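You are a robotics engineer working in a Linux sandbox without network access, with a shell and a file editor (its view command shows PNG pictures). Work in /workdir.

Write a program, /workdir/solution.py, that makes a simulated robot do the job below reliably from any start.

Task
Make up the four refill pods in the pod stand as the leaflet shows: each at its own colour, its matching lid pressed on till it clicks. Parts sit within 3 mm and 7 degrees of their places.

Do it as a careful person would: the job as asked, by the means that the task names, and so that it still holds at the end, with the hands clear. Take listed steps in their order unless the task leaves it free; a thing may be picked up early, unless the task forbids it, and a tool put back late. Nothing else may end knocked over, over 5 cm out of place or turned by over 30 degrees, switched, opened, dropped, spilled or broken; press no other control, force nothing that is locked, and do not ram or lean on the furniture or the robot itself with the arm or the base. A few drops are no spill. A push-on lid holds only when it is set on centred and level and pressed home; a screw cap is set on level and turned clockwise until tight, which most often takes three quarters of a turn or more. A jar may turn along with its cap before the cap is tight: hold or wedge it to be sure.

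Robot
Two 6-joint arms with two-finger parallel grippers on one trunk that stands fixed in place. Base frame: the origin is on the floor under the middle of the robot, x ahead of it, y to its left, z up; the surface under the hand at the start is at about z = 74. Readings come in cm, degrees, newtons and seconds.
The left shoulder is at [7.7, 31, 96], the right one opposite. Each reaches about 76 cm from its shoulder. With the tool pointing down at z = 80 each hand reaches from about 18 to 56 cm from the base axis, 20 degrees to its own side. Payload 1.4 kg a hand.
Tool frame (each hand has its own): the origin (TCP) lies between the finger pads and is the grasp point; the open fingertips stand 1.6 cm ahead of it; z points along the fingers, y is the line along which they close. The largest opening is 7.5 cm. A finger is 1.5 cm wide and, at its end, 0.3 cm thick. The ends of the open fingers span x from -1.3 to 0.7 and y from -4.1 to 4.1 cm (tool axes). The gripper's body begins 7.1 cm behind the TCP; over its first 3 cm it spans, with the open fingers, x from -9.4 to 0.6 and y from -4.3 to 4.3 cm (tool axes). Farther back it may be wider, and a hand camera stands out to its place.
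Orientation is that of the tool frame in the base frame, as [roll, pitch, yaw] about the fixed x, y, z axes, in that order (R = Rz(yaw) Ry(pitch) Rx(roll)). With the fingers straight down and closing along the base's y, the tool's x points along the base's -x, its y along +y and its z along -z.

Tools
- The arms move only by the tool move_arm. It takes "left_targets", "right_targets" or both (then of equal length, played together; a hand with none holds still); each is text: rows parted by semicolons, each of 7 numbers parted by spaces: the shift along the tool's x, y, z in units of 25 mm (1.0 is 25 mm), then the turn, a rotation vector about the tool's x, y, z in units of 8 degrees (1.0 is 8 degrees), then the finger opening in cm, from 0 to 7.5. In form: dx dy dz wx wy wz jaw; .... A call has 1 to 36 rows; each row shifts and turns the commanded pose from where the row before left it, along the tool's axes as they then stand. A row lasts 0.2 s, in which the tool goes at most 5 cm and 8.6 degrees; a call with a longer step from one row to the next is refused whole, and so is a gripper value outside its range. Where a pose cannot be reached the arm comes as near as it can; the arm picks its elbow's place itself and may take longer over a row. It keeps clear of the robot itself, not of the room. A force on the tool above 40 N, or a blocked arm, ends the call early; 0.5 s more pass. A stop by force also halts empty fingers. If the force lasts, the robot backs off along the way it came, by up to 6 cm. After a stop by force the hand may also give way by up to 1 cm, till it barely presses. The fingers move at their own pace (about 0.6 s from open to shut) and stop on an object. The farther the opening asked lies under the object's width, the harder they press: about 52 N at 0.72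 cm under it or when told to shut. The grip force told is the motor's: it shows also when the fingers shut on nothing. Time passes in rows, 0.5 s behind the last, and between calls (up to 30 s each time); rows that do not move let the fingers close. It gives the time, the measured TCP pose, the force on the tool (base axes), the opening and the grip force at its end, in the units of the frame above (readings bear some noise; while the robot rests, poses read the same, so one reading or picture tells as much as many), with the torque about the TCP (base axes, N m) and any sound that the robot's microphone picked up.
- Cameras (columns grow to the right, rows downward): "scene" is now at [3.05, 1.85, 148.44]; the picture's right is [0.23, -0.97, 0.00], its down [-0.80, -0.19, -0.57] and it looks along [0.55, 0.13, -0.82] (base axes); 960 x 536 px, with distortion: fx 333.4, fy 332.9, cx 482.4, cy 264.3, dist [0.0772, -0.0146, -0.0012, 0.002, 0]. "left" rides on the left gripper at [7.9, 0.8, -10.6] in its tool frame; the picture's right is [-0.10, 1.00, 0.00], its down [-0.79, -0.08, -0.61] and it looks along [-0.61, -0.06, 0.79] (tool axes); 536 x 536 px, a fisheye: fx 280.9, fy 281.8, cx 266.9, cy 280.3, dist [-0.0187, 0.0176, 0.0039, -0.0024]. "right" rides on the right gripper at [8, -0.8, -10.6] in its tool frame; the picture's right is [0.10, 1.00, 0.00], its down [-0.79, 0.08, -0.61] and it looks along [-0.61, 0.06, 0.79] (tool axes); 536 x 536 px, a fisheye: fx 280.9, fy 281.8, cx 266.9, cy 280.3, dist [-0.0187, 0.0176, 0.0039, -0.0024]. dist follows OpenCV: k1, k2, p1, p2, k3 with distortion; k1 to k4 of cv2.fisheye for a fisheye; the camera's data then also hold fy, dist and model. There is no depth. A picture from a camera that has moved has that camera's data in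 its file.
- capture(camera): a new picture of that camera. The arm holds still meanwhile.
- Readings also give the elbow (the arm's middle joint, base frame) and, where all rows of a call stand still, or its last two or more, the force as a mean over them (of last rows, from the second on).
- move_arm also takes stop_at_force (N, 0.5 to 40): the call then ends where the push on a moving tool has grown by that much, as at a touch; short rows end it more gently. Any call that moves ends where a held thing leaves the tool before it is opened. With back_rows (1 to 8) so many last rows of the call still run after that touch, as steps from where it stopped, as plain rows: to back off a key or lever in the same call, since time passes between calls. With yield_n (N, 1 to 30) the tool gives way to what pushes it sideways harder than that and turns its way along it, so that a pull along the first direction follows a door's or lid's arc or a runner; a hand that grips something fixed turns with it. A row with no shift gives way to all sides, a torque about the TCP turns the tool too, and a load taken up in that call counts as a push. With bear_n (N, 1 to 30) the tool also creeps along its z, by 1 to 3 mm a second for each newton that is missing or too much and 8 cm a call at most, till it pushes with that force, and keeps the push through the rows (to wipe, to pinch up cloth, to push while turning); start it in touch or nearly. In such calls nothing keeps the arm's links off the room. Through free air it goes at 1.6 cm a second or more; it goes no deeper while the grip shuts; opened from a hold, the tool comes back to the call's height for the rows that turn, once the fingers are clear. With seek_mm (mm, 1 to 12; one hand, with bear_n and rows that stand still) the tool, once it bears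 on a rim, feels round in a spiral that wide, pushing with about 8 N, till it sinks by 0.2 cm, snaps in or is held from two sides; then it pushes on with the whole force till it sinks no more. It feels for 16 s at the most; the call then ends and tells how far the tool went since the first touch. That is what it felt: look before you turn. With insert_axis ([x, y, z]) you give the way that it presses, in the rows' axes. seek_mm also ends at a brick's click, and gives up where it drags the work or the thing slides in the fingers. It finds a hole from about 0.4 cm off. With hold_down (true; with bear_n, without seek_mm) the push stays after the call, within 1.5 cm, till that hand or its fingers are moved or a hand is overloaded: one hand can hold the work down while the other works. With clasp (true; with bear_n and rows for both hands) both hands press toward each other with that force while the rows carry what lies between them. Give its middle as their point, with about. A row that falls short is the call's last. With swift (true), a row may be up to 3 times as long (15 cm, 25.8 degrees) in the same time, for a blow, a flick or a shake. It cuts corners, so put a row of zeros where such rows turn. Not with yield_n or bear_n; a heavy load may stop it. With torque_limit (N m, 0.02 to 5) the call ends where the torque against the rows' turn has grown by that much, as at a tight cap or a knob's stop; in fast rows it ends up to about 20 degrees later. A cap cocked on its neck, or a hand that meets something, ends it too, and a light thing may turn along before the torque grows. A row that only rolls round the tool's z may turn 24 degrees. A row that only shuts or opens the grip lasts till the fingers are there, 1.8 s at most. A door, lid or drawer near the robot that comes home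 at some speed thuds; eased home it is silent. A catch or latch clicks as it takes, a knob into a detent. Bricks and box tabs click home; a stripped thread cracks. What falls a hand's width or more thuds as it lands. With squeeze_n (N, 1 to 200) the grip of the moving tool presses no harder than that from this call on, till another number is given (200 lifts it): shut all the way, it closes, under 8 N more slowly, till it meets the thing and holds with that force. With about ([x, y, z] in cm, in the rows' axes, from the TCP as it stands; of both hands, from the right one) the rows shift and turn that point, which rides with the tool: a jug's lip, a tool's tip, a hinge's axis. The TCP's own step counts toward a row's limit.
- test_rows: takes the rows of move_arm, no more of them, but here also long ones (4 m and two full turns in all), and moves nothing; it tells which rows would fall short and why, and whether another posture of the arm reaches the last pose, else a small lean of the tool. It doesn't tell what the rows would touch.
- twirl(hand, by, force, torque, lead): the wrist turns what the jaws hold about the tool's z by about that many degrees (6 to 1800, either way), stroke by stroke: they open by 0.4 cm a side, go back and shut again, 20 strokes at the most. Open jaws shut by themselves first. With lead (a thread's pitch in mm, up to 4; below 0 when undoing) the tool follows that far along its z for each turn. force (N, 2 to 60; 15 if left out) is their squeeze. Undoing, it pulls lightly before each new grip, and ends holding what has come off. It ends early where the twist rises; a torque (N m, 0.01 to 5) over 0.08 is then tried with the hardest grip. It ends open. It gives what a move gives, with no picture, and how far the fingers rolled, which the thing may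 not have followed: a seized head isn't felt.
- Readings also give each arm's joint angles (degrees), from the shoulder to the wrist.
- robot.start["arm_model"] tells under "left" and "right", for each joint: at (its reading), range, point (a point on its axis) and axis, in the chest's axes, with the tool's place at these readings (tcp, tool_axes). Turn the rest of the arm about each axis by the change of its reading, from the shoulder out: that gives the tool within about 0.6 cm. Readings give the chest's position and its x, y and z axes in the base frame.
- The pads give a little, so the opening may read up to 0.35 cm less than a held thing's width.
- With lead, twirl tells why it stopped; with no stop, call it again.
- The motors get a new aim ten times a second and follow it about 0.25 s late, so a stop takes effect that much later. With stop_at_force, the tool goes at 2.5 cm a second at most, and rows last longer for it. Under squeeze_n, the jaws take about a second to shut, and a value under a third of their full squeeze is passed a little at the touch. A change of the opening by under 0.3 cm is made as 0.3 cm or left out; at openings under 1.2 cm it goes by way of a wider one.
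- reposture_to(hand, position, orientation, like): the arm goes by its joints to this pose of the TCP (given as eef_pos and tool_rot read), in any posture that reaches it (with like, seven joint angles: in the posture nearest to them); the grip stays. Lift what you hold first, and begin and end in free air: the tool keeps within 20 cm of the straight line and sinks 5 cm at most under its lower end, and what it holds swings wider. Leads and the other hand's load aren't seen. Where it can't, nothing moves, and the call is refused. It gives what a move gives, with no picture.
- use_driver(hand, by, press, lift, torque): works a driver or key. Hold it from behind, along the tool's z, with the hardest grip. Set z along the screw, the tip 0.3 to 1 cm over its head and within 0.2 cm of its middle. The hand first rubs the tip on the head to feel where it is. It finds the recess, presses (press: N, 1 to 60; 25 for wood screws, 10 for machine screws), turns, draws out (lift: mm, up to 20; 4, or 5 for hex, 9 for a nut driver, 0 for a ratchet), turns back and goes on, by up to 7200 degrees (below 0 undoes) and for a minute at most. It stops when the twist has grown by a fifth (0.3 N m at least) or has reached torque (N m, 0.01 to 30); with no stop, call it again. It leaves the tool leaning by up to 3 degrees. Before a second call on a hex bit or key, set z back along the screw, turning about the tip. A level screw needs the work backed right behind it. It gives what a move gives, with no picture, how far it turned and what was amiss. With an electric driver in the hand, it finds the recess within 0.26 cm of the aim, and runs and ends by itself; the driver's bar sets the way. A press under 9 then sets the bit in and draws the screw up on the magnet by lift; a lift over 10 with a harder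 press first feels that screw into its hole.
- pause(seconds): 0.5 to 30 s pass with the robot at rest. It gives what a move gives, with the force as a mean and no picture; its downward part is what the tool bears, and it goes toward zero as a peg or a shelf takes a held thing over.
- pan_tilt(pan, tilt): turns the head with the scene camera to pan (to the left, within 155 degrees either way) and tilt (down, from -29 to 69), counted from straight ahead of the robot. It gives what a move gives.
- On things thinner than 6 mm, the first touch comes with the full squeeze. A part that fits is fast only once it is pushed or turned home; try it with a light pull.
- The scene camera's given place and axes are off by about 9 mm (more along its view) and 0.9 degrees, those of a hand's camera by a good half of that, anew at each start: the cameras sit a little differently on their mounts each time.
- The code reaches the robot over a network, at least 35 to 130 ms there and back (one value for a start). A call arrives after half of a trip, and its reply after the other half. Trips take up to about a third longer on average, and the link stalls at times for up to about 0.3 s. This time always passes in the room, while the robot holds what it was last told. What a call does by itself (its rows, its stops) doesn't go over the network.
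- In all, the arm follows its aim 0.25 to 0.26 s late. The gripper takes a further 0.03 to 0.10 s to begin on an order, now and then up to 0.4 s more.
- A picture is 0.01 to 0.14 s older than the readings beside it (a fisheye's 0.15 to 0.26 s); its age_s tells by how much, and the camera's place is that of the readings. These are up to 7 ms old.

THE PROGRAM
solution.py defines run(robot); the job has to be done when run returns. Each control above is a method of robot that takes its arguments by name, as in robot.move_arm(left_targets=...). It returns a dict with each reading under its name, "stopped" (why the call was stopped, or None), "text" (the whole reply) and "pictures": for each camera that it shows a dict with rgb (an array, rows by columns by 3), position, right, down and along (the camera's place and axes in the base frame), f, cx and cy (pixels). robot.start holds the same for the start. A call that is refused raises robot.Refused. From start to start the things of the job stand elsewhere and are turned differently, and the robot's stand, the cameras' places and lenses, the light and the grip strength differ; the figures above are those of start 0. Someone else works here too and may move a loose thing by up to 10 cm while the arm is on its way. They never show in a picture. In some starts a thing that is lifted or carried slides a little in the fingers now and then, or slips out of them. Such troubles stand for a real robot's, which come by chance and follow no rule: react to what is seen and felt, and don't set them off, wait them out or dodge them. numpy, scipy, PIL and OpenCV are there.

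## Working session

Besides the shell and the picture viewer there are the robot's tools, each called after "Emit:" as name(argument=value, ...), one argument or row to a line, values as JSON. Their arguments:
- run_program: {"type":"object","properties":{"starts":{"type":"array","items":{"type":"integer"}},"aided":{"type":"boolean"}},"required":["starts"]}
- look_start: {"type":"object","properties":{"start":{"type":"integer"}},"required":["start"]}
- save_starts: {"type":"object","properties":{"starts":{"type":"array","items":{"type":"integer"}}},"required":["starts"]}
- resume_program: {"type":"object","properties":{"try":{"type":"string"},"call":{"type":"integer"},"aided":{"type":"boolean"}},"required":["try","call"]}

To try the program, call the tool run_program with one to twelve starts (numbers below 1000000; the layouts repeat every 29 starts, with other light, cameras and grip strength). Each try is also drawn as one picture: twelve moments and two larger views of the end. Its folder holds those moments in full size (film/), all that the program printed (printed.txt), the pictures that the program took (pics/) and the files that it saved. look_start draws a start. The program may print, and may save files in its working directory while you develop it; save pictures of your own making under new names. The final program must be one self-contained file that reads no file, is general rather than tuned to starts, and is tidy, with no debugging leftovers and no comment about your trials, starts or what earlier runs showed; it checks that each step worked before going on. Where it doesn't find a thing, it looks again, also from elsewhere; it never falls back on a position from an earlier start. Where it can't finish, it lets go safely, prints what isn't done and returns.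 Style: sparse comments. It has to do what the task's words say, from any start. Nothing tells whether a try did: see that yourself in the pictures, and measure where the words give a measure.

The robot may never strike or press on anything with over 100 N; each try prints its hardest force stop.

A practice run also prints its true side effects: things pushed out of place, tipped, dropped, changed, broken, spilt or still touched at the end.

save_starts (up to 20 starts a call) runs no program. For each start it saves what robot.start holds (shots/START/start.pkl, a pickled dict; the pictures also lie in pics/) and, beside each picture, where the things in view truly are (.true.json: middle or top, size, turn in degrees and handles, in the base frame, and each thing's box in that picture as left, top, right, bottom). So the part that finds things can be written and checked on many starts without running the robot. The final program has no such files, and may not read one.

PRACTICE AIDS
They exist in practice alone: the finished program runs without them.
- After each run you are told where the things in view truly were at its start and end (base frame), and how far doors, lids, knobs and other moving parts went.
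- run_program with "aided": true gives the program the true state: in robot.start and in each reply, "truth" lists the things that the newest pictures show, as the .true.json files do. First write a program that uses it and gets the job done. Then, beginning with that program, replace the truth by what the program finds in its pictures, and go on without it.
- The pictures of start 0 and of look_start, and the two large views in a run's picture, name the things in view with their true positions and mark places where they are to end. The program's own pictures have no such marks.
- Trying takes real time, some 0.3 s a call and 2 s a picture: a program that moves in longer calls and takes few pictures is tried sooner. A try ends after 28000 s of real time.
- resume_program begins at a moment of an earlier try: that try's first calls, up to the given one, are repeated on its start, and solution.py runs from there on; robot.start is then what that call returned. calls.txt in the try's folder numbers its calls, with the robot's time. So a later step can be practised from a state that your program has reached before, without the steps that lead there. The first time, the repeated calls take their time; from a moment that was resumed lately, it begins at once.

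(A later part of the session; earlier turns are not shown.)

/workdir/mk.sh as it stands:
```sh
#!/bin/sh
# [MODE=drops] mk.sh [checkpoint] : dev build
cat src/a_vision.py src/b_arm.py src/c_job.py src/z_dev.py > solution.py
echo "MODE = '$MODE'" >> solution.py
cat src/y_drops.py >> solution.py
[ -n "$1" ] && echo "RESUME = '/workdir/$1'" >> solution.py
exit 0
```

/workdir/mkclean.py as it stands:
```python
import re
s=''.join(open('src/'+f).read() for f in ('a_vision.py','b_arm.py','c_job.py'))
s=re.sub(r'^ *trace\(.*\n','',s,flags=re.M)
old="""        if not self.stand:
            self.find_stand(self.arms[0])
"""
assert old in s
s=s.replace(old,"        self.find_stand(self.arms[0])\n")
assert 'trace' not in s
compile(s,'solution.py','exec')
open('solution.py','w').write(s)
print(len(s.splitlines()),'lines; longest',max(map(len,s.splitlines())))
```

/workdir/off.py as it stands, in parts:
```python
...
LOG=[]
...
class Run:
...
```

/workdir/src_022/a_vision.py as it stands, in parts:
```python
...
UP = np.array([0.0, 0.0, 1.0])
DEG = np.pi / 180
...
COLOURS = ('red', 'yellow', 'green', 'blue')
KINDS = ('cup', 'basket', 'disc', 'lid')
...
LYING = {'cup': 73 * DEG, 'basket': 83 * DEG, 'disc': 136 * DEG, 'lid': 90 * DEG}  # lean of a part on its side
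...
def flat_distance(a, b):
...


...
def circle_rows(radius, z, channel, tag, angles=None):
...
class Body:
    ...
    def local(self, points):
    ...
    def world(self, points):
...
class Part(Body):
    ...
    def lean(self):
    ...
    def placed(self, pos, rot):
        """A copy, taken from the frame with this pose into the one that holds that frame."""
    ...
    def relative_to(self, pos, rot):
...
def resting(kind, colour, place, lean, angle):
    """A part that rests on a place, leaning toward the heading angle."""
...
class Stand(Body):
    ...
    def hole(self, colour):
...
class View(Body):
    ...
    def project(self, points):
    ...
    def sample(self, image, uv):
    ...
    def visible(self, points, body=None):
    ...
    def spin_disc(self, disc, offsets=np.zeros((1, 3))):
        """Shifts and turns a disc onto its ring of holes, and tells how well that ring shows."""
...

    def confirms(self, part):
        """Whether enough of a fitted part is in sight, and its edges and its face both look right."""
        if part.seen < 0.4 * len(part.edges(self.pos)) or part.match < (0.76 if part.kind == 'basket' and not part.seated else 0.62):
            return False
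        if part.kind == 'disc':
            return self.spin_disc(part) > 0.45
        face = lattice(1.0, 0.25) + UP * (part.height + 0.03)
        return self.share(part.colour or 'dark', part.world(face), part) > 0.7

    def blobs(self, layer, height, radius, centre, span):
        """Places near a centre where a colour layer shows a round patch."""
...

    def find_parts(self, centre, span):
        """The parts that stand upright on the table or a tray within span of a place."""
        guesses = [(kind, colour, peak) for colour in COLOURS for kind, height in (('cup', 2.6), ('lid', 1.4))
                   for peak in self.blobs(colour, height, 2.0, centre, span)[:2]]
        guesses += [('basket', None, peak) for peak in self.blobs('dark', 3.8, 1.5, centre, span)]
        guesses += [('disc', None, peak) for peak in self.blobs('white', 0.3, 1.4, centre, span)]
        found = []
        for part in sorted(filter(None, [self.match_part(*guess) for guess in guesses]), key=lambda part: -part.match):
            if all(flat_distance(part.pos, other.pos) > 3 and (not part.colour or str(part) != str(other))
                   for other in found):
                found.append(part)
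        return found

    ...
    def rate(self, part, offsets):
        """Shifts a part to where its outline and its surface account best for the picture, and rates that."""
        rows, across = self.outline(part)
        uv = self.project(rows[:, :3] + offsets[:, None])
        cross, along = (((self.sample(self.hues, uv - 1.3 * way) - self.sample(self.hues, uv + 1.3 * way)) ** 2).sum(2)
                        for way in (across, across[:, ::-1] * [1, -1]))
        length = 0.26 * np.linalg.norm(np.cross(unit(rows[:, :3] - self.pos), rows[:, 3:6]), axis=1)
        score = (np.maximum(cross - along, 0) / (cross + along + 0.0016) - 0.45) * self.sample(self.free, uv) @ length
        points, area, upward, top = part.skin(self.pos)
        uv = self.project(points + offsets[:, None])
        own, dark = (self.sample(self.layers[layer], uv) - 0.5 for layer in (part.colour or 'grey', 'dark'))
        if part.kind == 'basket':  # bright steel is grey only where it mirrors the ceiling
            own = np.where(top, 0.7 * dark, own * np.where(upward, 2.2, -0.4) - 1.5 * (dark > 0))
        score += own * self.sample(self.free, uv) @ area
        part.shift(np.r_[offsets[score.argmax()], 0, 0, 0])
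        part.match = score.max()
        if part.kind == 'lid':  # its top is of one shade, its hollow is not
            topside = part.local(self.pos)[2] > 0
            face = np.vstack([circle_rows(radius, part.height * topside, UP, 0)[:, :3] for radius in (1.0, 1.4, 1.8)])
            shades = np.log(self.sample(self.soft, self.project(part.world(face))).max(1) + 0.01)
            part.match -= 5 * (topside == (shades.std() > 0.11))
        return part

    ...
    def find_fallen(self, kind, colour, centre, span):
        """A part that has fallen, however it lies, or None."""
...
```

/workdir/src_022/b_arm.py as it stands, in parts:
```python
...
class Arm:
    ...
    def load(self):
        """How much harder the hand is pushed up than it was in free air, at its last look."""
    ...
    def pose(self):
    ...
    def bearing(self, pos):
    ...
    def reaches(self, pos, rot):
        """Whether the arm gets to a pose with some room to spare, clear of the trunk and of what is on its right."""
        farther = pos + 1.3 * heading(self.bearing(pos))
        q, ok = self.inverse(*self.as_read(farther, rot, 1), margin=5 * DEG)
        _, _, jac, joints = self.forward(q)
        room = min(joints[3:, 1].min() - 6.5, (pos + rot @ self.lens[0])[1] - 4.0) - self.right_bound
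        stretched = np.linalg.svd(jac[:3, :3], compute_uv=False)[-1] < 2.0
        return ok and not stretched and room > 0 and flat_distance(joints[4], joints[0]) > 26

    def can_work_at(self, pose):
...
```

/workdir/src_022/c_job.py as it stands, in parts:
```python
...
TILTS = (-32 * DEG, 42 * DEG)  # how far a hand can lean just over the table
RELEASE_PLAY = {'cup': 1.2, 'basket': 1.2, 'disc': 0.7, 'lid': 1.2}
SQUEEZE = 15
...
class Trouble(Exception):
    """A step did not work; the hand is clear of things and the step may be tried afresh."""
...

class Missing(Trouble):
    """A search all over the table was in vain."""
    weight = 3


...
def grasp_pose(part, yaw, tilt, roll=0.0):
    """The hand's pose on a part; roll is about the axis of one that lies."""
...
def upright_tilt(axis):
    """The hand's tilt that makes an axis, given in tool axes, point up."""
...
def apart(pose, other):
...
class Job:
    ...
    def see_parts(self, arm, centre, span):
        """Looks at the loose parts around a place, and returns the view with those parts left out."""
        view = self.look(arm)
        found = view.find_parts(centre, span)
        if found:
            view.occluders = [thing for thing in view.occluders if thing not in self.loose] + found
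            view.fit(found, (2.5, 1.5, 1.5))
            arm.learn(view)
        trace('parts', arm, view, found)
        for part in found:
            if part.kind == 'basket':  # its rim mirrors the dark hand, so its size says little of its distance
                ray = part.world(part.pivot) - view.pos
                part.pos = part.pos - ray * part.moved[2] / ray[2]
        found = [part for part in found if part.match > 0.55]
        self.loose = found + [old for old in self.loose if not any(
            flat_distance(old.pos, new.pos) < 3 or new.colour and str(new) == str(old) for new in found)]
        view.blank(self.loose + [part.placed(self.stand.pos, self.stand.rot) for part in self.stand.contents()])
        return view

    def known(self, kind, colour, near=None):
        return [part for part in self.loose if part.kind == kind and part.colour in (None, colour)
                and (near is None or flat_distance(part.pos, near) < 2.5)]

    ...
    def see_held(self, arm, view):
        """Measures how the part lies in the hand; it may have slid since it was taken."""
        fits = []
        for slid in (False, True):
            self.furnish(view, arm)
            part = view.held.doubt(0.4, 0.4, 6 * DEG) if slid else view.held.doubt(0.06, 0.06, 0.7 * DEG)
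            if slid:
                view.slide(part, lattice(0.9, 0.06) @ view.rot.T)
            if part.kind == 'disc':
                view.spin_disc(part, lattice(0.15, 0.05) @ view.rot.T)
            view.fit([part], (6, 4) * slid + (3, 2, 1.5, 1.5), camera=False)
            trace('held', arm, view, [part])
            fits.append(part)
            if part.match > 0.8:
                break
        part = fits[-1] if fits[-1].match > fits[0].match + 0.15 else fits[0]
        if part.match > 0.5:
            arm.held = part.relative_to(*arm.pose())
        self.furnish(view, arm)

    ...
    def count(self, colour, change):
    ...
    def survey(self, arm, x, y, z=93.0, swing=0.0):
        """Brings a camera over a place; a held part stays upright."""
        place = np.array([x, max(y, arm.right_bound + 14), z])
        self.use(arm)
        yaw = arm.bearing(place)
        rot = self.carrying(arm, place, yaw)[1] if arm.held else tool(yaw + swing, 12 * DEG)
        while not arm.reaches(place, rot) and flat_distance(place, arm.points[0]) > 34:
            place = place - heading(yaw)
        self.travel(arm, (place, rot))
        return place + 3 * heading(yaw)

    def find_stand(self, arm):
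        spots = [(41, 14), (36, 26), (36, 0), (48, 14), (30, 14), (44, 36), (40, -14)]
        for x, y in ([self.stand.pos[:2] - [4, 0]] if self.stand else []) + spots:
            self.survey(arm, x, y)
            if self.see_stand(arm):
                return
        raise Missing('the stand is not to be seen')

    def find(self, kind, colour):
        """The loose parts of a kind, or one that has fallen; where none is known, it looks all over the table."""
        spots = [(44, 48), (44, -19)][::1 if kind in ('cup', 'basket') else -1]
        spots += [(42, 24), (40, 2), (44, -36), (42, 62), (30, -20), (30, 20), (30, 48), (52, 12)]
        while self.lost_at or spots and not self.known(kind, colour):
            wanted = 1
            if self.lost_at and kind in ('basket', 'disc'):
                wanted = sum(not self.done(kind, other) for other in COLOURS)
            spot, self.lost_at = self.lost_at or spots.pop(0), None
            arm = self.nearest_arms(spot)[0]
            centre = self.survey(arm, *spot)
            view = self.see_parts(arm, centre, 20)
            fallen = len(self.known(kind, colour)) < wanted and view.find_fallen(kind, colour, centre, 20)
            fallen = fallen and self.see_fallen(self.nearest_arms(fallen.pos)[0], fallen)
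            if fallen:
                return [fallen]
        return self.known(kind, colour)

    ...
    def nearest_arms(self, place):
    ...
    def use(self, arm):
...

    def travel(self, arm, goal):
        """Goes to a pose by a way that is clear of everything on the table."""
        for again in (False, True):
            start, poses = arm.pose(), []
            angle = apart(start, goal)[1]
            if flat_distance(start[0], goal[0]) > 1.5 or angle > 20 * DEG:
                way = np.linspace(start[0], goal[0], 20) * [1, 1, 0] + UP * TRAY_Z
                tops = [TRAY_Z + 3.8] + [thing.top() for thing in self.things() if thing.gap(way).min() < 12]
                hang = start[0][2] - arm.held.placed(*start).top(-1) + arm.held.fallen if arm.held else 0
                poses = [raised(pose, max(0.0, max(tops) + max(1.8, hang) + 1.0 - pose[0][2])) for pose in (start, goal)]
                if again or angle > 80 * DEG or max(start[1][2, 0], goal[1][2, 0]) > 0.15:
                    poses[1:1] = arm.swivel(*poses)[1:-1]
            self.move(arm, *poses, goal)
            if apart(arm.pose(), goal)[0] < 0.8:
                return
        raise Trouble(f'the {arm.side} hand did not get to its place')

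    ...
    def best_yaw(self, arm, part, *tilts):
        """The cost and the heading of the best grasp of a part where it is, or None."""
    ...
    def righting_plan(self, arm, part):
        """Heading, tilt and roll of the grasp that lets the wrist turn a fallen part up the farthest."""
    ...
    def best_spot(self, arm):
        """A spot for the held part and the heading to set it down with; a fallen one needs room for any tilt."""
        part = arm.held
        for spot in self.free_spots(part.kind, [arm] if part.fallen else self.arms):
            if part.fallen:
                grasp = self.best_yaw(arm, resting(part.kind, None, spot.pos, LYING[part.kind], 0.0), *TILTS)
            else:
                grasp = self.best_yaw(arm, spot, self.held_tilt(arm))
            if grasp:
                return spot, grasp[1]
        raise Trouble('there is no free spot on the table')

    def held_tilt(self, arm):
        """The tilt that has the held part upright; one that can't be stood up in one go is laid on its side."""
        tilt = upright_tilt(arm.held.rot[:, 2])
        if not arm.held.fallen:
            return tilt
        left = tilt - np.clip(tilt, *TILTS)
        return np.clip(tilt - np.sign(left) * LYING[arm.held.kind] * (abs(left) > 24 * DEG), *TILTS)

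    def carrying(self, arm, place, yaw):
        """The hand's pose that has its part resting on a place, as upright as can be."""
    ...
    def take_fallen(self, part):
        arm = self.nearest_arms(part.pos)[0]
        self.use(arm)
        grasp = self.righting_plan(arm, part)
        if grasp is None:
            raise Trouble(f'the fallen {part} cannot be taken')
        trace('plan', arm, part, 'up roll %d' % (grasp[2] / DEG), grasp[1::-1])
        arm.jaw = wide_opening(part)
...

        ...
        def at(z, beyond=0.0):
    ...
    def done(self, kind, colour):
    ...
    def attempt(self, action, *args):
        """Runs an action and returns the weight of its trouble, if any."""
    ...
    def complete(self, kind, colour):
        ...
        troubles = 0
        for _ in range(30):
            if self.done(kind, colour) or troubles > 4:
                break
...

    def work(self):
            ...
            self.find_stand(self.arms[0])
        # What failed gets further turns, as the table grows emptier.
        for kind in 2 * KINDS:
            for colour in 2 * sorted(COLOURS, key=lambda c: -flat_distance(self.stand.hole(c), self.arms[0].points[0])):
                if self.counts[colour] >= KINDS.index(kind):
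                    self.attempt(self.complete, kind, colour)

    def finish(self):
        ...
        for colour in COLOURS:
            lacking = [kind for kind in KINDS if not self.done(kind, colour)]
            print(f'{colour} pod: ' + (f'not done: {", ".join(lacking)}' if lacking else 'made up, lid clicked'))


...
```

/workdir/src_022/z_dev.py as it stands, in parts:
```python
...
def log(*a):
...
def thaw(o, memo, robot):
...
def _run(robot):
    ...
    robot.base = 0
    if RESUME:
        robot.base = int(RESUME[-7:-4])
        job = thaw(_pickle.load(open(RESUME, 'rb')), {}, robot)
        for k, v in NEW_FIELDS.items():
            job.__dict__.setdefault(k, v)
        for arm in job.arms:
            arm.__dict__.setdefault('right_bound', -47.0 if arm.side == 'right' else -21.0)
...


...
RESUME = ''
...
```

```bash
cd /workdir && export OMP_NUM_THREADS=1 OPENBLAS_NUM_THREADS=1 && python - <<'E'
def rep(old,new,n=1):
    global s
    assert s.count(old)==n,(old,s.count(old))
    s=s.replace(old,new)
p='src/a_vision.py'; s=open(p).read()
rep('''        if part.kind == 'disc':
            return self.spin_disc(part) > 0.45
''','''        if part.kind == 'disc':
            return self.spin_disc(part) > 0.45
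        if part.kind == 'lid' and not part.seated and self.hollow(part):
            return False
''')
rep('''    def confirms(self, part):
''','''    def hollow(self, lid):
        """Whether the upper end of a lid is its open one: the closed end is all of one shade."""
        z = lid.height * (lid.local(self.pos)[2] > 0)
        face = lid.world(np.vstack([circle_rows(radius, z, UP, 0)[:, :3] for radius in (1.0, 1.4, 1.8)]))
        shades = np.log(self.sample(self.soft, self.project(face[self.visible(face, lid)])).max(1) + 0.01)
        return len(shades) > 20 and shades.std() > 0.12

    def confirms(self, part):
''')
rep('''        if part.kind == 'lid':  # its top is of one shade, its hollow is not
            topside = part.local(self.pos)[2] > 0
            face = np.vstack([circle_rows(radius, part.height * topside, UP, 0)[:, :3] for radius in (1.0, 1.4, 1.8)])
            shades = np.log(self.sample(self.soft, self.project(part.world(face))).max(1) + 0.01)
            part.match -= 5 * (topside == (shades.std() > 0.11))
''','''        if part.kind == 'lid' and self.hollow(part) == (part.local(self.pos)[2] > 0):
            part.match -= 5
''')
rep('Whether the upper end of a lid is its open one: the closed end is all of one shade.','Whether a lid shows its open end; the closed one is all of one shade.')
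open(p,'w').write(s)

p='src/b_arm.py'; s=open(p).read()
rep('''        room = min(joints[3:, 1].min() - 6.5, (pos + rot @ self.lens[0])[1] - 4.0) - self.right_bound
        stretched = np.linalg.svd(jac[:3, :3], compute_uv=False)[-1] < 2.0
        return ok and not stretched and room > 0 and flat_distance(joints[4], joints[0]) > 26
''','''        camera = pos + rot @ self.lens[0]
        stretched = np.linalg.svd(jac[:3, :3], compute_uv=False)[-1] < 2.0
        cramped = flat_distance(joints[4], joints[0]) < 26 or min(np.hypot(*camera[:2]), *np.hypot(*joints[3:, :2].T)) < 21.5
        return ok and not stretched and not cramped and min(joints[3:, 1].min() - 6.5, camera[1] - 4.0) > self.right_bound
''')
open(p,'w').write(s)

p='src/c_job.py'; s=open(p).read()
rep('''RELEASE_PLAY =''','''LID_TILTS = (-42 * DEG, 49 * DEG)  # the same, holding a lid on its side
TIPPING = {'cup': 24 * DEG, 'basket': 24 * DEG, 'disc': 85 * DEG, 'lid': 40 * DEG}  # from less, a part drops upright
RELEASE_PLAY =''')
rep('''        tilt = upright_tilt(arm.held.rot[:, 2])
        if not arm.held.fallen:
            return tilt
        left = tilt - np.clip(tilt, *TILTS)
        return np.clip(tilt - np.sign(left) * LYING[arm.held.kind] * (abs(left) > 24 * DEG), *TILTS)
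''','''        kind, tilt = arm.held.kind, upright_tilt(arm.held.rot[:, 2])
        if not arm.held.fallen:
            return tilt
        if abs(tilt - np.clip(tilt, *TILTS)) < TIPPING[kind]:
            return np.clip(tilt, *TILTS)
        return np.clip(tilt - np.sign(tilt) * LYING[kind], *(LID_TILTS if kind == 'lid' else TILTS))
''')
rep('''                grasp = self.best_yaw(arm, resting(part.kind, None, spot.pos, LYING[part.kind], 0.0), *TILTS)
''','''                lying = resting(part.kind, None, spot.pos, LYING[part.kind], 0.0)
                grasp = self.best_yaw(arm, lying, self.held_tilt(arm), *TILTS)
''')
rep('''        arm = self.nearest_arms(part.pos)[0]
        self.use(arm)
        grasp = self.righting_plan(arm, part)
        if grasp is None:
            raise Trouble(f'the fallen {part} cannot be taken')
''','''        for arm in self.nearest_arms(part.pos):
            grasp = self.righting_plan(arm, part)
            if grasp:
                break
        else:
            raise Hopeless(f'the fallen {part} cannot be taken')
        self.use(arm)
''')
rep('''class Missing(Trouble):
    """A search all over the table was in vain."""
    weight = 3
''','''class Hopeless(Trouble):
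    """A step cannot work as long as things are as they are."""
    weight = 8
''')
s=s.replace('raise Missing(','raise Hopeless(')
rep("        self.travel(arm, (place, rot))\n","        self.travel(arm, (place, rot), within=5.0)\n")
rep("def travel(self, arm, goal):","def travel(self, arm, goal, within=0.8):")
rep("if apart(arm.pose(), goal)[0] < 0.8:","if apart(arm.pose(), goal)[0] < within:")
rep("for _ in range(30):","for _ in range(20):")
rep("troubles > 4:","troubles >= Hopeless.weight:")
rep('''        # What failed gets further turns, as the table grows emptier.
        for kind in 2 * KINDS:
            for colour in 2 * sorted(COLOURS, key=lambda c: -flat_distance(self.stand.hole(c), self.arms[0].points[0])):
                if self.counts[colour] >= KINDS.index(kind):
                    self.attempt(self.complete, kind, colour)
''','''        tried = set()
        for kind in 2 * KINDS:  # a step that has failed gets further turns, once others have cleared the table
            for colour in 2 * sorted(COLOURS, key=lambda c: -flat_distance(self.stand.hole(c), self.arms[0].points[0])):
                state = kind, colour, sum(self.counts.values()) + len(self.closed)
                if self.counts[colour] >= KINDS.index(kind) and state not in tried:
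                    tried.add(state)
                    self.attempt(self.complete, kind, colour)
''')
open(p,'w').write(s)

p='src/z_dev.py'; s=open(p).read()
rep('''    if RESUME:
        robot.base = int(RESUME[-7:-4])
        job = thaw(_pickle.load(open(RESUME, 'rb')), {}, robot)
''','''    if RESUME:
        jobs = [(thaw(_pickle.load(open('/workdir/' + p.replace('/workdir/', ''), 'rb')), {}, robot), p) for p in RESUME.split(',')]
        job, path = min(jobs, key=lambda j: sum(np.linalg.norm(a.read_pos - robot.start.get(a.side + '_eef_pos', a.read_pos)) for a in j[0].arms))
        robot.base = int(path.split('ck')[-1][:-4])
        log('RESUME', path)
''')
open(p,'w').write(s)
E
./mk.sh; grep -n "rep\b" /dev/null; ls runs/022_start47/ck5* runs/022_start46/ck2* | tr '\n' ' '; sed -n 570,573p runs/022_start47/calls.txt | cut -c1-200; timeout 500 python - <<'E'
from off import *
r=Run('022_start47')
for n in (571,577,611,528,534):
    if n not in r.states: continue
    job,arm=r.at(n); v=job.see_parts(arm,arm.pose()[0],20); print(n,[str(p) for p in v.find_parts(arm.pose()[0],20)], LOG[-1][:200])
    f=v.find_fallen('lid','blue',arm.pose()[0],20); print('  ',f and (f.pos,f.lean()/DEG,f.match))
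job,arm=r.at(229)
part=resting('basket',None,np.array([21.35,3.1,74.]),np.pi,0)
print([job.righting_plan(a,part) for a in job.arms])
r=Run('022_start41'); job,arm=r.at(201)
part=resting('basket',None,np.array([30.7,4.6,74.]),LYING['basket'],-150*DEG)
print([np.array(job.righting_plan(a,part) or [0])/DEG for a in job.arms])
for kind in KINDS:
  for tilt in TILTS:
    for a in job.arms:
        part=resting(kind,'blue',np.array([30.7,4.6,74.]),np.pi,0); pose=grasp_pose(part,0,tilt); a.held=part.relative_to(*pose)
        try: spot,yaw=job.best_spot(a); print(kind,round(tilt/DEG),a.side,round(job.held_tilt(a)/DEG),spot.pos,round((yaw-a.bearing(spot.pos))/DEG), round(a.held.placed(*job.carrying(a,spot.pos,yaw)).lean()/DEG))
        except Trouble as t: print(kind,tilt/DEG,a.side,t)
        a.held=None
E
```

```text
runs/022_start46/ck2022.pkl runs/022_start46/ck2049.pkl runs/022_start46/ck2075.pkl runs/022_start46/ck2101.pkl runs/022_start46/ck2127.pkl runs/022_start46/ck214.pkl runs/022_start46/ck2153.pkl runs/022_start46/ck2179.pkl runs/022_start46/ck2205.pkl runs/022_start46/ck2231.pkl runs/022_start46/ck2257.pkl runs/022_start46/ck2283.pkl runs/022_start46/ck2309.pkl runs/022_start46/ck2335.pkl runs/022_start46/ck2361.pkl runs/022_start46/ck2389.pkl runs/022_start46/ck240.pkl runs/022_start46/ck2415.pkl runs/022_start46/ck2441.pkl runs/022_start46/ck2467.pkl runs/022_start46/ck2493.pkl runs/022_start46/ck2519.pkl runs/022_start46/ck2536.pkl runs/022_start46/ck2548.pkl runs/022_start46/ck2561.pkl runs/022_start46/ck2565.pkl runs/022_start46/ck2592.pkl runs/022_start46/ck2606.pkl runs/022_start46/ck2610.pkl runs/022_start46/ck2627.pkl runs/022_start46/ck2641.pkl runs/022_start46/ck2645.pkl runs/022_start46/ck266.pkl runs/022_start46/ck2673.pkl runs/022_start46/ck2699.pkl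 runs/022_start46/ck2725.pkl runs/022_start46/ck2751.pkl runs/022_start46/ck2778.pkl runs/022_start46/ck2804.pkl runs/022_start46/ck2830.pkl runs/022_start46/ck2856.pkl runs/022_start46/ck2882.pkl runs/022_start46/ck2908.pkl runs/022_start46/ck292.pkl runs/022_start46/ck2934.pkl runs/022_start46/ck2960.pkl runs/022_start46/ck2986.pkl runs/022_start47/ck504.pkl runs/022_start47/ck517.pkl runs/022_start47/ck534.pkl runs/022_start47/ck552.pkl runs/022_start47/ck571.pkl 570 1262.8 s pause
571 1262.9 s capture
572 1268.5 s move_arm
573 1273.5 s move_arm
571 [] #571 parts right moved [ 0.   -0.01 -0.03] [0.   0.02 0.  ] | green lid 47.5 -15.9 74.41 m0.93; blue cup 32.9 -6.8 74.06 m0.72
   None
611 [] #611 parts left moved [ 0. -0. -0.] [ 0. -0.  0.] | 
   (array([32.14,  7.52, 76.34]), np.float64(180.0), np.float64(20.453283938465255))
528 [] #528 parts right moved [-0.01  0.01 -0.12] [-0.04 -0.04  0.01] | green lid 47.0 -16.3 74.30 m0.97; blue cup 40.6 -7.1 74.50 m0.55
   None
534 [] #534 parts right moved [ 0.01 -0.   -0.02] [ 0.03  0.07 -0.  ] | green lid 47.0 -16.3 74.46 m0.84
   (array([41.07, -7.03, 76.75]), np.float64(180.0), np.float64(17.93344951879405))
[(np.float64(-1.3146113657089888), np.float64(0.7330382858376184), 0.0), (np.float64(1.9224655849623107), np.float64(0.7330382858376184), 0.0)]
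[array([-150. ,  -24.6,    0. ]), array([30. , 12.4,  0. ])]
cup -32 left 42 [32.  6. 74.] -62 106
cup -32 right 42 [34. -8. 74.] 62 106
cup 42 left -32 [32.  6. 74.] -62 106
cup 42 right -32 [34. -8. 74.] 62 106
basket -32 left 42 [32.  6. 74.] -62 106
basket -32 right 42 [34. -8. 74.] 62 106
basket 42 left -32 [32.  6. 74.] -62 106
basket 42 right -32 [34. -8. 74.] 62 106
disc -32 left 12 [32.  6. 74.] -60 136
disc -32 right 12 [34. -8. 74.] 60 136
disc 42 left -2 [32.  6. 74.] -60 136
disc 42 right -2 [34. -8. 74.] 60 136
lid -32 left 49 [32.  6. 74.] -61 99
lid -32 right 49 [34. -8. 74.] 61 99
lid 42 left -42 [32.  6. 74.] -81 96
lid 42 right -42 [34. -8. 74.] 81 96
```

```bash
cd /workdir && export OMP_NUM_THREADS=1 OPENBLAS_NUM_THREADS=1 && python - <<'E'
def rep(old,new,n=1):
    global s
    assert s.count(old)==n,(old,s.count(old))
    s=s.replace(old,new)
p='src/a_vision.py'; s=open(p).read()
rep('''    def find_parts(self, centre, span):
        """The parts that stand upright on the table or a tray within span of a place."""
        guesses = [(kind, colour, peak) for colour in COLOURS for kind, height in (('cup', 2.6), ('lid', 1.4))
                   for peak in self.blobs(colour, height, 2.0, centre, span)[:2]]
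        guesses += [('basket', None, peak) for peak in self.blobs('dark', 3.8, 1.5, centre, span)]
        guesses += [('disc', None, peak) for peak in self.blobs('white', 0.3, 1.4, centre, span)]
''','''    def find_parts(self, sought, centre, span):
        """Parts of the sought kinds and colours that stand upright within span of a place."""
        guesses = [(kind, colour, peak) for kind, height in (('cup', 2.6), ('lid', 1.4)) for colour in sought[kind]
                   for peak in self.blobs(colour, height, 2.0, centre, span)[:2]]
        guesses += [(kind, None, peak) for kind, *patch in (('basket', 'dark', 3.8, 1.5), ('disc', 'white', 0.3, 1.4))
                    if sought[kind] for peak in self.blobs(*patch, centre, span)]
''')
open(p,'w').write(s)
p='src/c_job.py'; s=open(p).read()
rep("found = view.find_parts(centre, span)","found = view.find_parts({kind: self.lacking(kind) for kind in KINDS}, centre, span)")
rep('''                wanted = sum(not self.done(kind, other) for other in COLOURS)
''','''                wanted = len(self.lacking(kind))
''')
rep('''    def known(self, kind, colour, near=None):''','''    def lacking(self, kind):
        """The pods that have no part of this kind yet."""
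        return [colour for colour in COLOURS if self.counts[colour] <= KINDS.index(kind)]

    def known(self, kind, colour, near=None):''')
rep('''            lacking = [kind for kind in KINDS if not self.done(kind, colour)]
            print(f'{colour} pod: ' + (f'not done: {", ".join(lacking)}' if lacking else 'made up, lid clicked'))
''','''            undone = ', '.join(kind for kind in KINDS if not self.done(kind, colour))
            print(f'{colour} pod: ' + (f'not done: {undone}' if undone else 'made up, lid clicked'))
''')
open(p,'w').write(s)
E
./mk.sh runs/022_start47/ck571.pkl,runs/022_start46/ck240.pkl; timeout 500 python - <<'E'
from off import *
r=Run('022_start47')
for n in (571,577,611,528,534):
    if n not in r.states: continue
    job,arm=r.at(n); v=job.see_parts(arm,arm.pose()[0],20); print(n, LOG[-1][:200])
    f=v.find_fallen('lid','blue',arm.pose()[0],20); print('  ',f and (f.pos,f.lean()/DEG,f.match))
E
tail -1 solution.py; sed -n 239,241p runs/022_start46/calls.txt
```

```text
571 #571 parts right moved [ 0.01 -0.   -0.01] [0.   0.05 0.  ] | green lid 47.5 -15.9 74.42 m0.93
   (array([33.04, -6.58, 76.34]), np.float64(180.0), np.float64(20.805981983407413))
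611 #611 parts left moved [ 0. -0. -0.] [ 0. -0.  0.] | 
   (array([32.14,  7.52, 76.34]), np.float64(180.0), np.float64(20.45328393753044))
528 #528 parts right moved [-0.01  0.01  0.01] [0.06 0.03 0.  ] | green lid 47.0 -16.3 74.38 m0.97
   (array([41.48, -7.28, 76.34]), np.float64(180.0), np.float64(19.875188613121516))
534 #534 parts right moved [ 0.01 -0.   -0.02] [ 0.03  0.07 -0.  ] | green lid 47.0 -16.3 74.46 m0.84
   (array([41.07, -7.03, 76.75]), np.float64(180.0), np.float64(17.933449520072294))
RESUME = '/workdir/runs/022_start47/ck571.pkl,runs/022_start46/ck240.pkl'
239 471.4 s pause
240 471.4 s capture
241 483.3 s move_arm
```

```bash
cd /workdir && python mkclean.py && cp solution.py clean_023.py && cp -r src src_023 && grep -nE "open\(|pickle|truth|trace" solution.py
```

```text
1622 lines; longest 134
```

Emit:
run_program(
  starts=[101,102,103,104,105,106],
  aided=false,
)

```text
start 101: the program ran to its end; ended at 698 s after 439 calls; force stops 0; side effects: none; picture: runs/023_start101/film.png
truly, at the start (base frame, cm): pod stand middle [48.5, 19.3, 75.8], turned 61.0 degrees; pod cup middle [50.2, 42.9, 76.1], turned -5.0 degrees; coffee basket middle [44.0, 58.8, 76.3], turned -5.0 degrees; spreader disc middle [43.5, -2.1, 75.0], turned 0.0 degrees; pod cup middle [44.7, 66.3, 76.1], turned -5.0 degrees; coffee basket middle [42.6, 43.6, 76.3], turned -5.0 degrees; spreader disc middle [43.5, -17.3, 75.0], turned 0.0 degrees; pod cup middle [43.3, 51.2, 76.1], turned -5.0 degrees; coffee basket middle [52.3, 65.6, 76.3], turned -5.0 degrees; spreader disc middle [51.1, -9.7, 75.0], turned 0.0 degrees; pod cup middle [51.6, 58.1, 76.1], turned -5.0 degrees; coffee basket middle [52.1, 51.0, 76.3], turned 20.0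 degrees; spreader disc middle [51.1, -24.9, 75.0], turned 0.0 degrees; pod lid middle [43.5, -24.9, 75.6], turned 0.0 degrees; pod lid middle [52.0, -3.0, 75.6], turned 106.0 degrees; pod lid middle [43.5, -9.7, 75.6], turned 0.0 degrees
truly, at the end (base frame, cm): pod stand middle [48.5, 19.3, 75.8], turned 61.0 degrees; pod cup middle [42.9, 9.1, 77.7], turned -52.0 degrees; pod cup middle [46.6, 15.9, 77.7], turned -70.0 degrees; coffee basket middle [42.9, 9.1, 78.2], turned -57.0 degrees; pod cup middle [50.4, 22.7, 77.7], turned -45.0 degrees; pod cup middle [54.1, 29.6, 77.7], turned -36.0 degrees; spreader disc middle [42.9, 9.2, 80.1], turned 32.0 degrees; pod lid middle [42.9, 9.1, 80.0], turned 38.0 degrees; pod lid middle [46.6, 15.9, 80.1], turned 155.0 degrees; pod lid middle [50.4, 22.7, 80.0], turned 37.0 degrees; pod lid middle [54.1, 29.6, 80.0], turned 52.0 degrees; pod tray middle [47.4, 54.6, 74.6], turned -95.0 degrees; pod lid tray middle [47.3, -13.5, 74.6], turned -90.0 degrees
Trouble: the disc did not go in
red pod: made up, lid clicked
yellow pod: made up, lid clicked
green pod: made up, lid clicked
blue pod: made up, lid clicked

start 102: the program ran to its end; ended at 768 s after 490 calls; force stops 0; side effects: none; picture: runs/023_start102/film.png
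truly, at the start (base frame, cm): pod stand middle [45.8, 19.0, 75.8], turned -41.0 degrees; pod cup middle [54.8, 42.1, 76.1], turned 5.0 degrees; coffee basket middle [46.0, 56.6, 76.3], turned 5.0 degrees; spreader disc middle [43.6, -3.9, 75.0], turned -167.0 degrees; pod cup middle [45.4, 64.2, 76.1], turned 5.0 degrees; coffee basket middle [47.2, 41.5, 76.3], turned 5.0 degrees; spreader disc middle [43.5, -17.3, 75.0], turned 0.0 degrees; pod cup middle [46.6, 49.1, 76.1], turned 5.0 degrees; coffee basket middle [53.0, 64.8, 76.3], turned 5.0 degrees; spreader disc middle [51.1, -9.7, 75.0], turned 0.0 degrees; pod cup middle [52.1, 58.0, 76.1], turned -168.0 degrees; coffee basket middle [54.2, 49.7, 76.3], turned 5.0 degrees; spreader disc middle [51.1, -24.9, 75.0], turned 0.0 degrees; pod lid middle [43.5, -24.9, 75.6], turned 0.0 degrees; pod lid middle [51.1, -2.1, 75.6], turned 0.0 degrees; pod lid middle [43.5, -9.7, 75.6], turned 0.0 degrees
truly, at the end (base frame, cm): pod stand middle [45.8, 19.0, 75.8], turned -41.0 degrees; pod cup middle [37.0, 26.8, 77.7], turned -16.0 degrees; pod cup middle [42.9, 21.6, 77.7], turned -49.0 degrees; pod cup middle [48.7, 16.5, 77.7], turned -41.0 degrees; pod cup middle [54.6, 11.3, 77.7], turned 139.0 degrees; pod lid middle [37.0, 26.8, 80.0], turned 82.0 degrees; pod lid middle [42.8, 21.5, 80.1], turned 48.0 degrees; pod lid middle [48.7, 16.5, 80.0], turned 28.0 degrees; pod lid middle [54.6, 11.3, 80.0], turned 29.0 degrees; pod lid tray middle [47.3, -13.5, 74.6], turned -90.0 degrees; pod tray middle [50.1, 53.2, 74.6], turned -85.0 degrees
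Trouble: the disc did not go in
red pod: made up, lid clicked
yellow pod: made up, lid clicked
green pod: made up, lid clicked
blue pod: made up, lid clicked

start 103: the program ran to its end; ended at 673 s after 413 calls; force stops 0; side effects: none; picture: runs/023_start103/film.png
truly, at the start (base frame, cm): pod stand middle [49.2, 15.5, 75.8], turned -88.0 degrees; pod cup middle [59.1, 39.4, 76.1], turned -3.0 degrees; coffee basket middle [52.3, 55.0, 76.3], turned -3.0 degrees; spreader disc middle [48.5, -7.1, 75.0], turned 0.0 degrees; pod cup middle [52.8, 62.6, 76.1], turned -3.0 degrees; coffee basket middle [51.5, 39.9, 76.3], turned -3.0 degrees; spreader disc middle [48.5, -22.3, 75.0], turned 0.0 degrees; pod cup middle [51.9, 47.4, 76.1], turned -3.0 degrees; coffee basket middle [60.3, 62.2, 76.3], turned -3.0 degrees; spreader disc middle [55.0, -15.8, 75.0], turned -89.0 degrees; pod cup middle [59.9, 54.6, 76.1], turned -3.0 degrees; coffee basket middle [59.5, 47.0, 76.3], turned -3.0 degrees; spreader disc middle [56.1, -29.9, 75.0], turned 0.0 degrees; pod lid middle [48.5, -29.9, 75.6], turned 0.0 degrees; pod lid middle [56.1, -7.1, 75.6], turned 0.0 degrees; pod lid middle [48.5, -14.7, 75.6], turned 0.0 degrees
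truly, at the end (base frame, cm): pod stand middle [49.2, 15.5, 75.8], turned -88.0 degrees; pod cup middle [48.7, 27.1, 77.7], turned -19.0 degrees; pod cup middle [49.0, 19.3, 77.7], turned -54.0 degrees; pod cup middle [49.3, 11.5, 77.7], turned -47.0 degrees; pod cup middle [49.6, 3.8, 77.7], turned -66.0 degrees; pod lid middle [48.7, 27.1, 80.0], turned 95.0 degrees; pod lid middle [49.0, 19.3, 80.1], turned 54.0 degrees; pod lid middle [49.3, 11.5, 80.0], turned 55.0 degrees; pod lid middle [49.6, 3.8, 80.0], turned 28.0 degrees; pod lid tray middle [52.3, -18.5, 74.6], turned -90.0 degrees; pod tray middle [55.9, 51.0, 74.6], turned -93.0 degrees
Trouble: the green lid slipped out of the hand
red pod: made up, lid clicked
yellow pod: made up, lid clicked
green pod: made up, lid clicked
blue pod: made up, lid clicked

start 104: the program ran to its end; ended at 724 s after 466 calls; force stops 0; side effects: none; picture: runs/023_start104/film.png
truly, at the start (base frame, cm): pod stand middle [45.6, 17.2, 75.8], turned 146.0 degrees; pod cup middle [54.0, 40.6, 76.1], turned 8.0 degrees; coffee basket middle [46.2, 52.8, 76.3], turned 20.0 degrees; spreader disc middle [39.2, -0.1, 74.6], turned 48.0 degrees; pod cup middle [43.4, 62.1, 76.1], turned 8.0 degrees; coffee basket middle [46.5, 39.6, 76.3], turned 8.0 degrees; spreader disc middle [43.5, -22.3, 75.0], turned 0.0 degrees; pod cup middle [44.2, 45.9, 76.1], turned 89.0 degrees; coffee basket middle [50.9, 63.2, 76.3], turned 8.0 degrees; spreader disc middle [51.1, -14.7, 75.0], turned 0.0 degrees; pod cup middle [51.9, 55.7, 76.1], turned 8.0 degrees; coffee basket middle [53.0, 48.1, 76.3], turned 8.0 degrees; spreader disc middle [51.1, -29.9, 75.0], turned 0.0 degrees; pod lid middle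 [43.5, -29.9, 75.6], turned 0.0 degrees; pod lid middle [51.1, -7.1, 75.6], turned 0.0 degrees; pod lid middle [43.5, -14.7, 75.6], turned 0.0 degrees
truly, at the end (base frame, cm): pod stand middle [45.6, 17.2, 75.8], turned 146.0 degrees; pod cup middle [55.3, 10.6, 77.7], turned -30.0 degrees; pod cup middle [48.8, 15.0, 77.7], turned -51.0 degrees; pod cup middle [42.3, 19.3, 77.7], turned 50.0 degrees; pod cup middle [35.9, 23.7, 77.7], turned -32.0 degrees; pod lid middle [55.3, 10.6, 80.0], turned 77.0 degrees; pod lid middle [48.8, 15.0, 80.1], turned 55.0 degrees; pod lid middle [42.3, 19.3, 80.0], turned 60.0 degrees; pod lid middle [35.9, 23.7, 80.0], turned 74.0 degrees; pod lid tray middle [47.3, -18.5, 74.6], turned -90.0 degrees; pod tray middle [48.7, 51.4, 74.6], turned -82.0 degrees
Trouble: a disc has left its place
red pod: made up, lid clicked
yellow pod: made up, lid clicked
green pod: made up, lid clicked
blue pod: made up, lid clicked

start 105: the program ran to its end; ended at 728 s after 459 calls; force stops 0; side effects: none; picture: runs/023_start105/film.png
truly, at the start (base frame, cm): pod stand middle [43.6, 17.1, 75.8], turned 168.0 degrees; pod cup middle [55.6, 39.2, 76.1], turned 3.0 degrees; coffee basket middle [47.2, 54.0, 76.3], turned 3.0 degrees; spreader disc middle [48.6, -8.2, 75.0], turned -44.0 degrees; pod cup middle [46.8, 61.6, 76.1], turned 3.0 degrees; coffee basket middle [48.0, 38.9, 76.3], turned 3.0 degrees; spreader disc middle [46.7, -22.6, 75.0], turned -1.0 degrees; pod cup middle [47.6, 46.4, 76.1], turned 3.0 degrees; coffee basket middle [54.4, 62.0, 76.3], turned 3.0 degrees; spreader disc middle [54.5, -15.2, 75.0], turned -1.0 degrees; pod cup middle [54.8, 54.4, 76.1], turned 3.0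 degrees; coffee basket middle [55.2, 46.8, 76.3], turned 3.0 degrees; spreader disc middle [54.1, -30.3, 75.0], turned -1.0 degrees; pod lid middle [46.5, -30.2, 75.6], turned -1.0 degrees; pod lid middle [54.7, -7.6, 75.6], turned -1.0 degrees; pod lid middle [47.6, -16.3, 75.6], turned 173.0 degrees
truly, at the end (base frame, cm): pod stand middle [43.6, 17.1, 75.8], turned 168.0 degrees; pod cup middle [55.1, 14.7, 77.7], turned -25.0 degrees; pod cup middle [47.5, 16.3, 77.7], turned -57.0 degrees; pod cup middle [39.9, 17.9, 77.7], turned -38.0 degrees; pod cup middle [32.2, 19.6, 77.7], turned -48.0 degrees; pod lid middle [55.1, 14.7, 80.0], turned 81.0 degrees; pod lid middle [47.5, 16.2, 80.1], turned 52.0 degrees; pod lid middle [39.9, 17.9, 80.0], turned -126.0 degrees; pod lid middle [32.2, 19.6, 80.0], turned 64.0 degrees; pod tray middle [51.2, 50.4, 74.6], turned -87.0 degrees; pod lid tray middle [50.6, -18.9, 74.6], turned -91.0 degrees
red pod: made up, lid clicked
yellow pod: made up, lid clicked
green pod: made up, lid clicked
blue pod: made up, lid clicked

start 106: the program ran to its end; ended at 713 s after 466 calls; force stops 0; side effects: none; picture: runs/023_start106/film.png
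truly, at the start (base frame, cm): pod stand middle [44.7, 21.5, 75.8], turned -10.0 degrees; pod cup middle [47.8, 40.5, 76.1], turned -12.0 degrees; coffee basket middle [43.6, 56.9, 76.3], turned -12.0 degrees; spreader disc middle [43.5, -7.1, 75.0], turned 0.0 degrees; pod cup middle [45.2, 64.4, 76.1], turned -12.0 degrees; coffee basket middle [40.4, 42.1, 76.3], turned -12.0 degrees; spreader disc middle [43.5, -22.3, 75.0], turned 0.0 degrees; pod cup middle [42.0, 49.5, 76.1], turned -12.0 degrees; coffee basket middle [52.6, 62.8, 76.3], turned -12.0 degrees; spreader disc middle [50.3, -13.9, 75.0], turned 59.0 degrees; pod cup middle [51.0, 55.3, 76.1], turned -12.0 degrees; coffee basket middle [50.2, 48.8, 76.3], turned 78.0 degrees; spreader disc middle [51.1, -29.9, 75.0], turned 0.0 degrees; pod lid middle [43.5, -29.9, 75.6], turned 0.0 degrees; pod lid middle [51.1, -7.1, 75.6], turned 0.0 degrees; pod lid middle [43.5, -14.7, 75.6], turned 0.0 degrees
truly, at the end (base frame, cm): pod stand middle [44.7, 21.5, 75.8], turned -10.0 degrees; pod cup middle [33.2, 23.5, 77.7], turned -37.0 degrees; pod cup middle [40.9, 22.3, 77.7], turned -65.0 degrees; pod cup middle [48.6, 20.9, 77.7], turned -51.0 degrees; pod cup middle [56.3, 19.4, 77.7], turned -51.0 degrees; pod lid middle [33.2, 23.5, 80.0], turned 115.0 degrees; pod lid middle [40.9, 22.3, 80.1], turned 89.0 degrees; pod lid middle [48.6, 20.9, 80.0], turned 94.0 degrees; pod lid middle [56.3, 19.4, 80.0], turned 84.0 degrees; pod lid tray middle [47.3, -18.5, 74.6], turned -90.0 degrees; pod tray middle [46.5, 52.4, 74.6], turned -102.0 degrees
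Trouble: a disc has left its place
Trouble: a lid has left its place
red pod: made up, lid clicked
yellow pod: made up, lid clicked
green pod: made up, lid clicked
blue pod: made up, lid clicked
```

View /workdir/runs/023_start103/film.png

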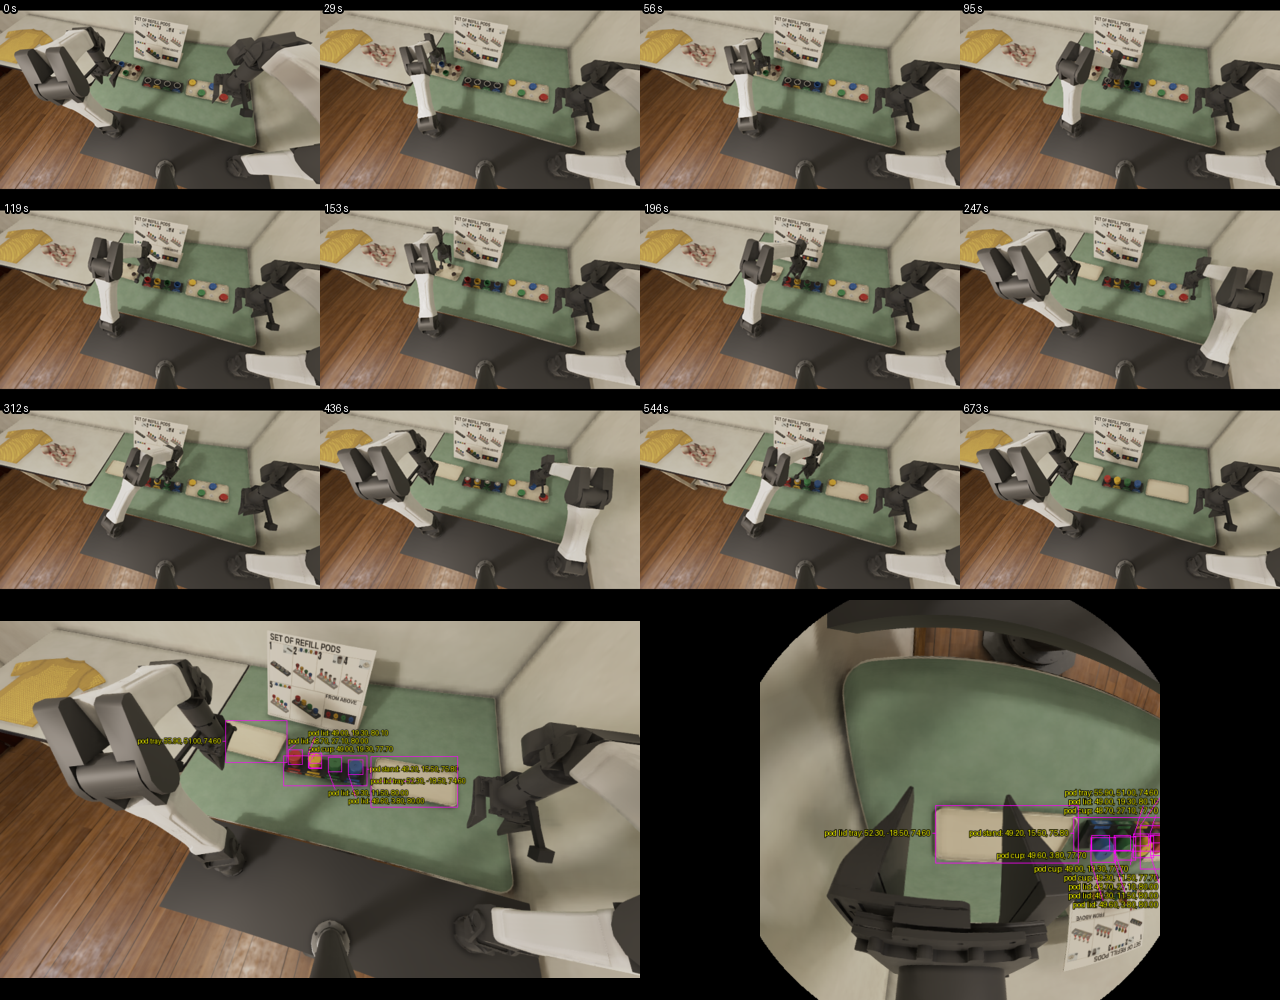

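```bash
cd /workdir && ./mk.sh runs/022_start47/ck571.pkl,runs/022_start46/ck240.pkl
```

```text
(no output)
```

Emit:
resume_program(
  try="022_start46",
  call=240,
  aided=true,
)

```text
start 46: the program ran to its end; ended at 1079 s after 333 calls; force stops 0; side effects: none; picture: runs/024_start46/film.png
truly, at the start (base frame, cm): pod stand middle [45.6, 17.2, 75.8], turned 146.0 degrees; pod cup middle [54.0, 40.6, 76.1], turned 8.0 degrees; coffee basket middle [46.2, 52.8, 76.3], turned 20.0 degrees; spreader disc middle [39.2, -0.1, 74.6], turned 48.0 degrees; pod cup middle [43.4, 62.1, 76.1], turned 8.0 degrees; coffee basket middle [46.5, 39.6, 76.3], turned 8.0 degrees; spreader disc middle [43.5, -22.3, 75.0], turned 0.0 degrees; pod cup middle [44.2, 45.9, 76.1], turned 89.0 degrees; coffee basket middle [50.9, 63.2, 76.3], turned 8.0 degrees; spreader disc middle [51.1, -14.7, 75.0], turned 0.0 degrees; pod cup middle [51.9, 55.7, 76.1], turned 8.0 degrees; coffee basket middle [53.0, 48.1, 76.3], turned 8.0 degrees; spreader disc middle [51.1, -29.9, 75.0], turned 0.0 degrees; pod lid middle [43.5, -29.9, 75.6], turned 0.0 degrees; pod lid middle [51.1, -7.1, 75.6], turned 0.0 degrees; pod lid middle [43.5, -14.7, 75.6], turned 0.0 degrees
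truly, at the end (base frame, cm): pod stand middle [45.6, 17.2, 75.8], turned 146.0 degrees; pod cup middle [55.3, 10.6, 77.7], turned -26.0 degrees; pod cup middle [48.9, 15.0, 77.7], turned -53.0 degrees; pod cup middle [42.4, 19.3, 77.7], turned 49.0 degrees; pod cup middle [35.9, 23.7, 77.7], turned -32.0 degrees; pod lid middle [55.3, 10.6, 80.0], turned 74.0 degrees; pod lid middle [48.9, 15.0, 80.0], turned 49.0 degrees; pod lid middle [42.4, 19.3, 80.0], turned 60.0 degrees; pod lid middle [35.9, 23.7, 80.0], turned 72.0 degrees; pod lid tray middle [47.3, -18.5, 74.6], turned -90.0 degrees; pod tray middle [48.7, 51.4, 74.6], turned -82.0 degrees
red pod: made up, lid clicked
yellow pod: made up, lid clicked
green pod: made up, lid clicked
blue pod: made up, lid clicked
```

Emit:
resume_program(
  try="022_start47",
  call=571,
  aided=true,
)

```text
start 47: the program ran to its end; ended at 2367 s after 472 calls; force stops 1, the hardest at 40 N; side effects: none; picture: runs/025_start47/film.png
truly, at the start (base frame, cm): pod stand middle [43.6, 17.1, 75.8], turned 168.0 degrees; pod cup middle [55.6, 39.2, 76.1], turned 3.0 degrees; coffee basket middle [47.2, 54.0, 76.3], turned 3.0 degrees; spreader disc middle [48.6, -8.2, 75.0], turned -44.0 degrees; pod cup middle [46.8, 61.6, 76.1], turned 3.0 degrees; coffee basket middle [48.0, 38.9, 76.3], turned 3.0 degrees; spreader disc middle [46.7, -22.6, 75.0], turned -1.0 degrees; pod cup middle [47.6, 46.4, 76.1], turned 3.0 degrees; coffee basket middle [54.4, 62.0, 76.3], turned 3.0 degrees; spreader disc middle [54.5, -15.2, 75.0], turned -1.0 degrees; pod cup middle [54.8, 54.4, 76.1], turned 3.0 degrees; coffee basket middle [55.2, 46.8, 76.3], turned 3.0 degrees; spreader disc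 middle [54.1, -30.3, 75.0], turned -1.0 degrees; pod lid middle [46.5, -30.2, 75.6], turned -1.0 degrees; pod lid middle [54.7, -7.6, 75.6], turned -1.0 degrees; pod lid middle [47.6, -16.3, 75.6], turned 173.0 degrees
truly, at the end (base frame, cm): pod stand middle [43.6, 17.1, 75.8], turned 168.0 degrees; pod cup middle [55.1, 14.7, 77.7], turned -26.0 degrees; coffee basket middle [22.2, 3.9, 75.9], turned -101.0 degrees; pod cup middle [47.5, 16.3, 77.7], turned -55.0 degrees; pod cup middle [39.8, 18.0, 77.7], turned -38.0 degrees; pod cup middle [32.2, 19.6, 77.7], turned -48.0 degrees; spreader disc middle [54.4, -30.3, 75.0], turned -3.0 degrees; pod lid middle [55.0, 14.7, 80.1], turned 77.0 degrees; pod lid middle [47.5, 16.3, 80.0], turned 50.0 degrees; pod lid middle [48.1, -16.2, 75.6], turned 172.0 degrees; pod lid middle [32.2, 19.6, 80.0], turned 147.0 degrees; pod tray middle [51.2, 50.4, 74.6], turned -87.0 degrees; pod lid tray middle [51.1, -18.7, 74.6], turned -93.0 degrees
Trouble: the left hand did not get to its place
Trouble: the left hand did not get to its place
Trouble: the left hand did not get to its place
Trouble: the left hand did not get to its place
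Trouble: the left hand did not get to its place
Trouble: a basket has left its place
Trouble: the left hand did not get to its place
Trouble: the left hand did not get to its place
Trouble: a lid has left its place
Trouble: a lid has left its place
Trouble: the left hand did not get to its place
Trouble: the left hand did not get to its place
Trouble: the left hand did not get to its place
Trouble: the left hand did not get to its place
Trouble: the left hand did not get to its place
Trouble: a basket has left its place
Trouble: the left hand did not get to its place
Trouble: the left hand did not get to its place
red pod: made up, lid clicked
yellow pod: made up, lid clicked
green pod: not done: basket, disc, lid
blue pod: made up, lid clicked
```

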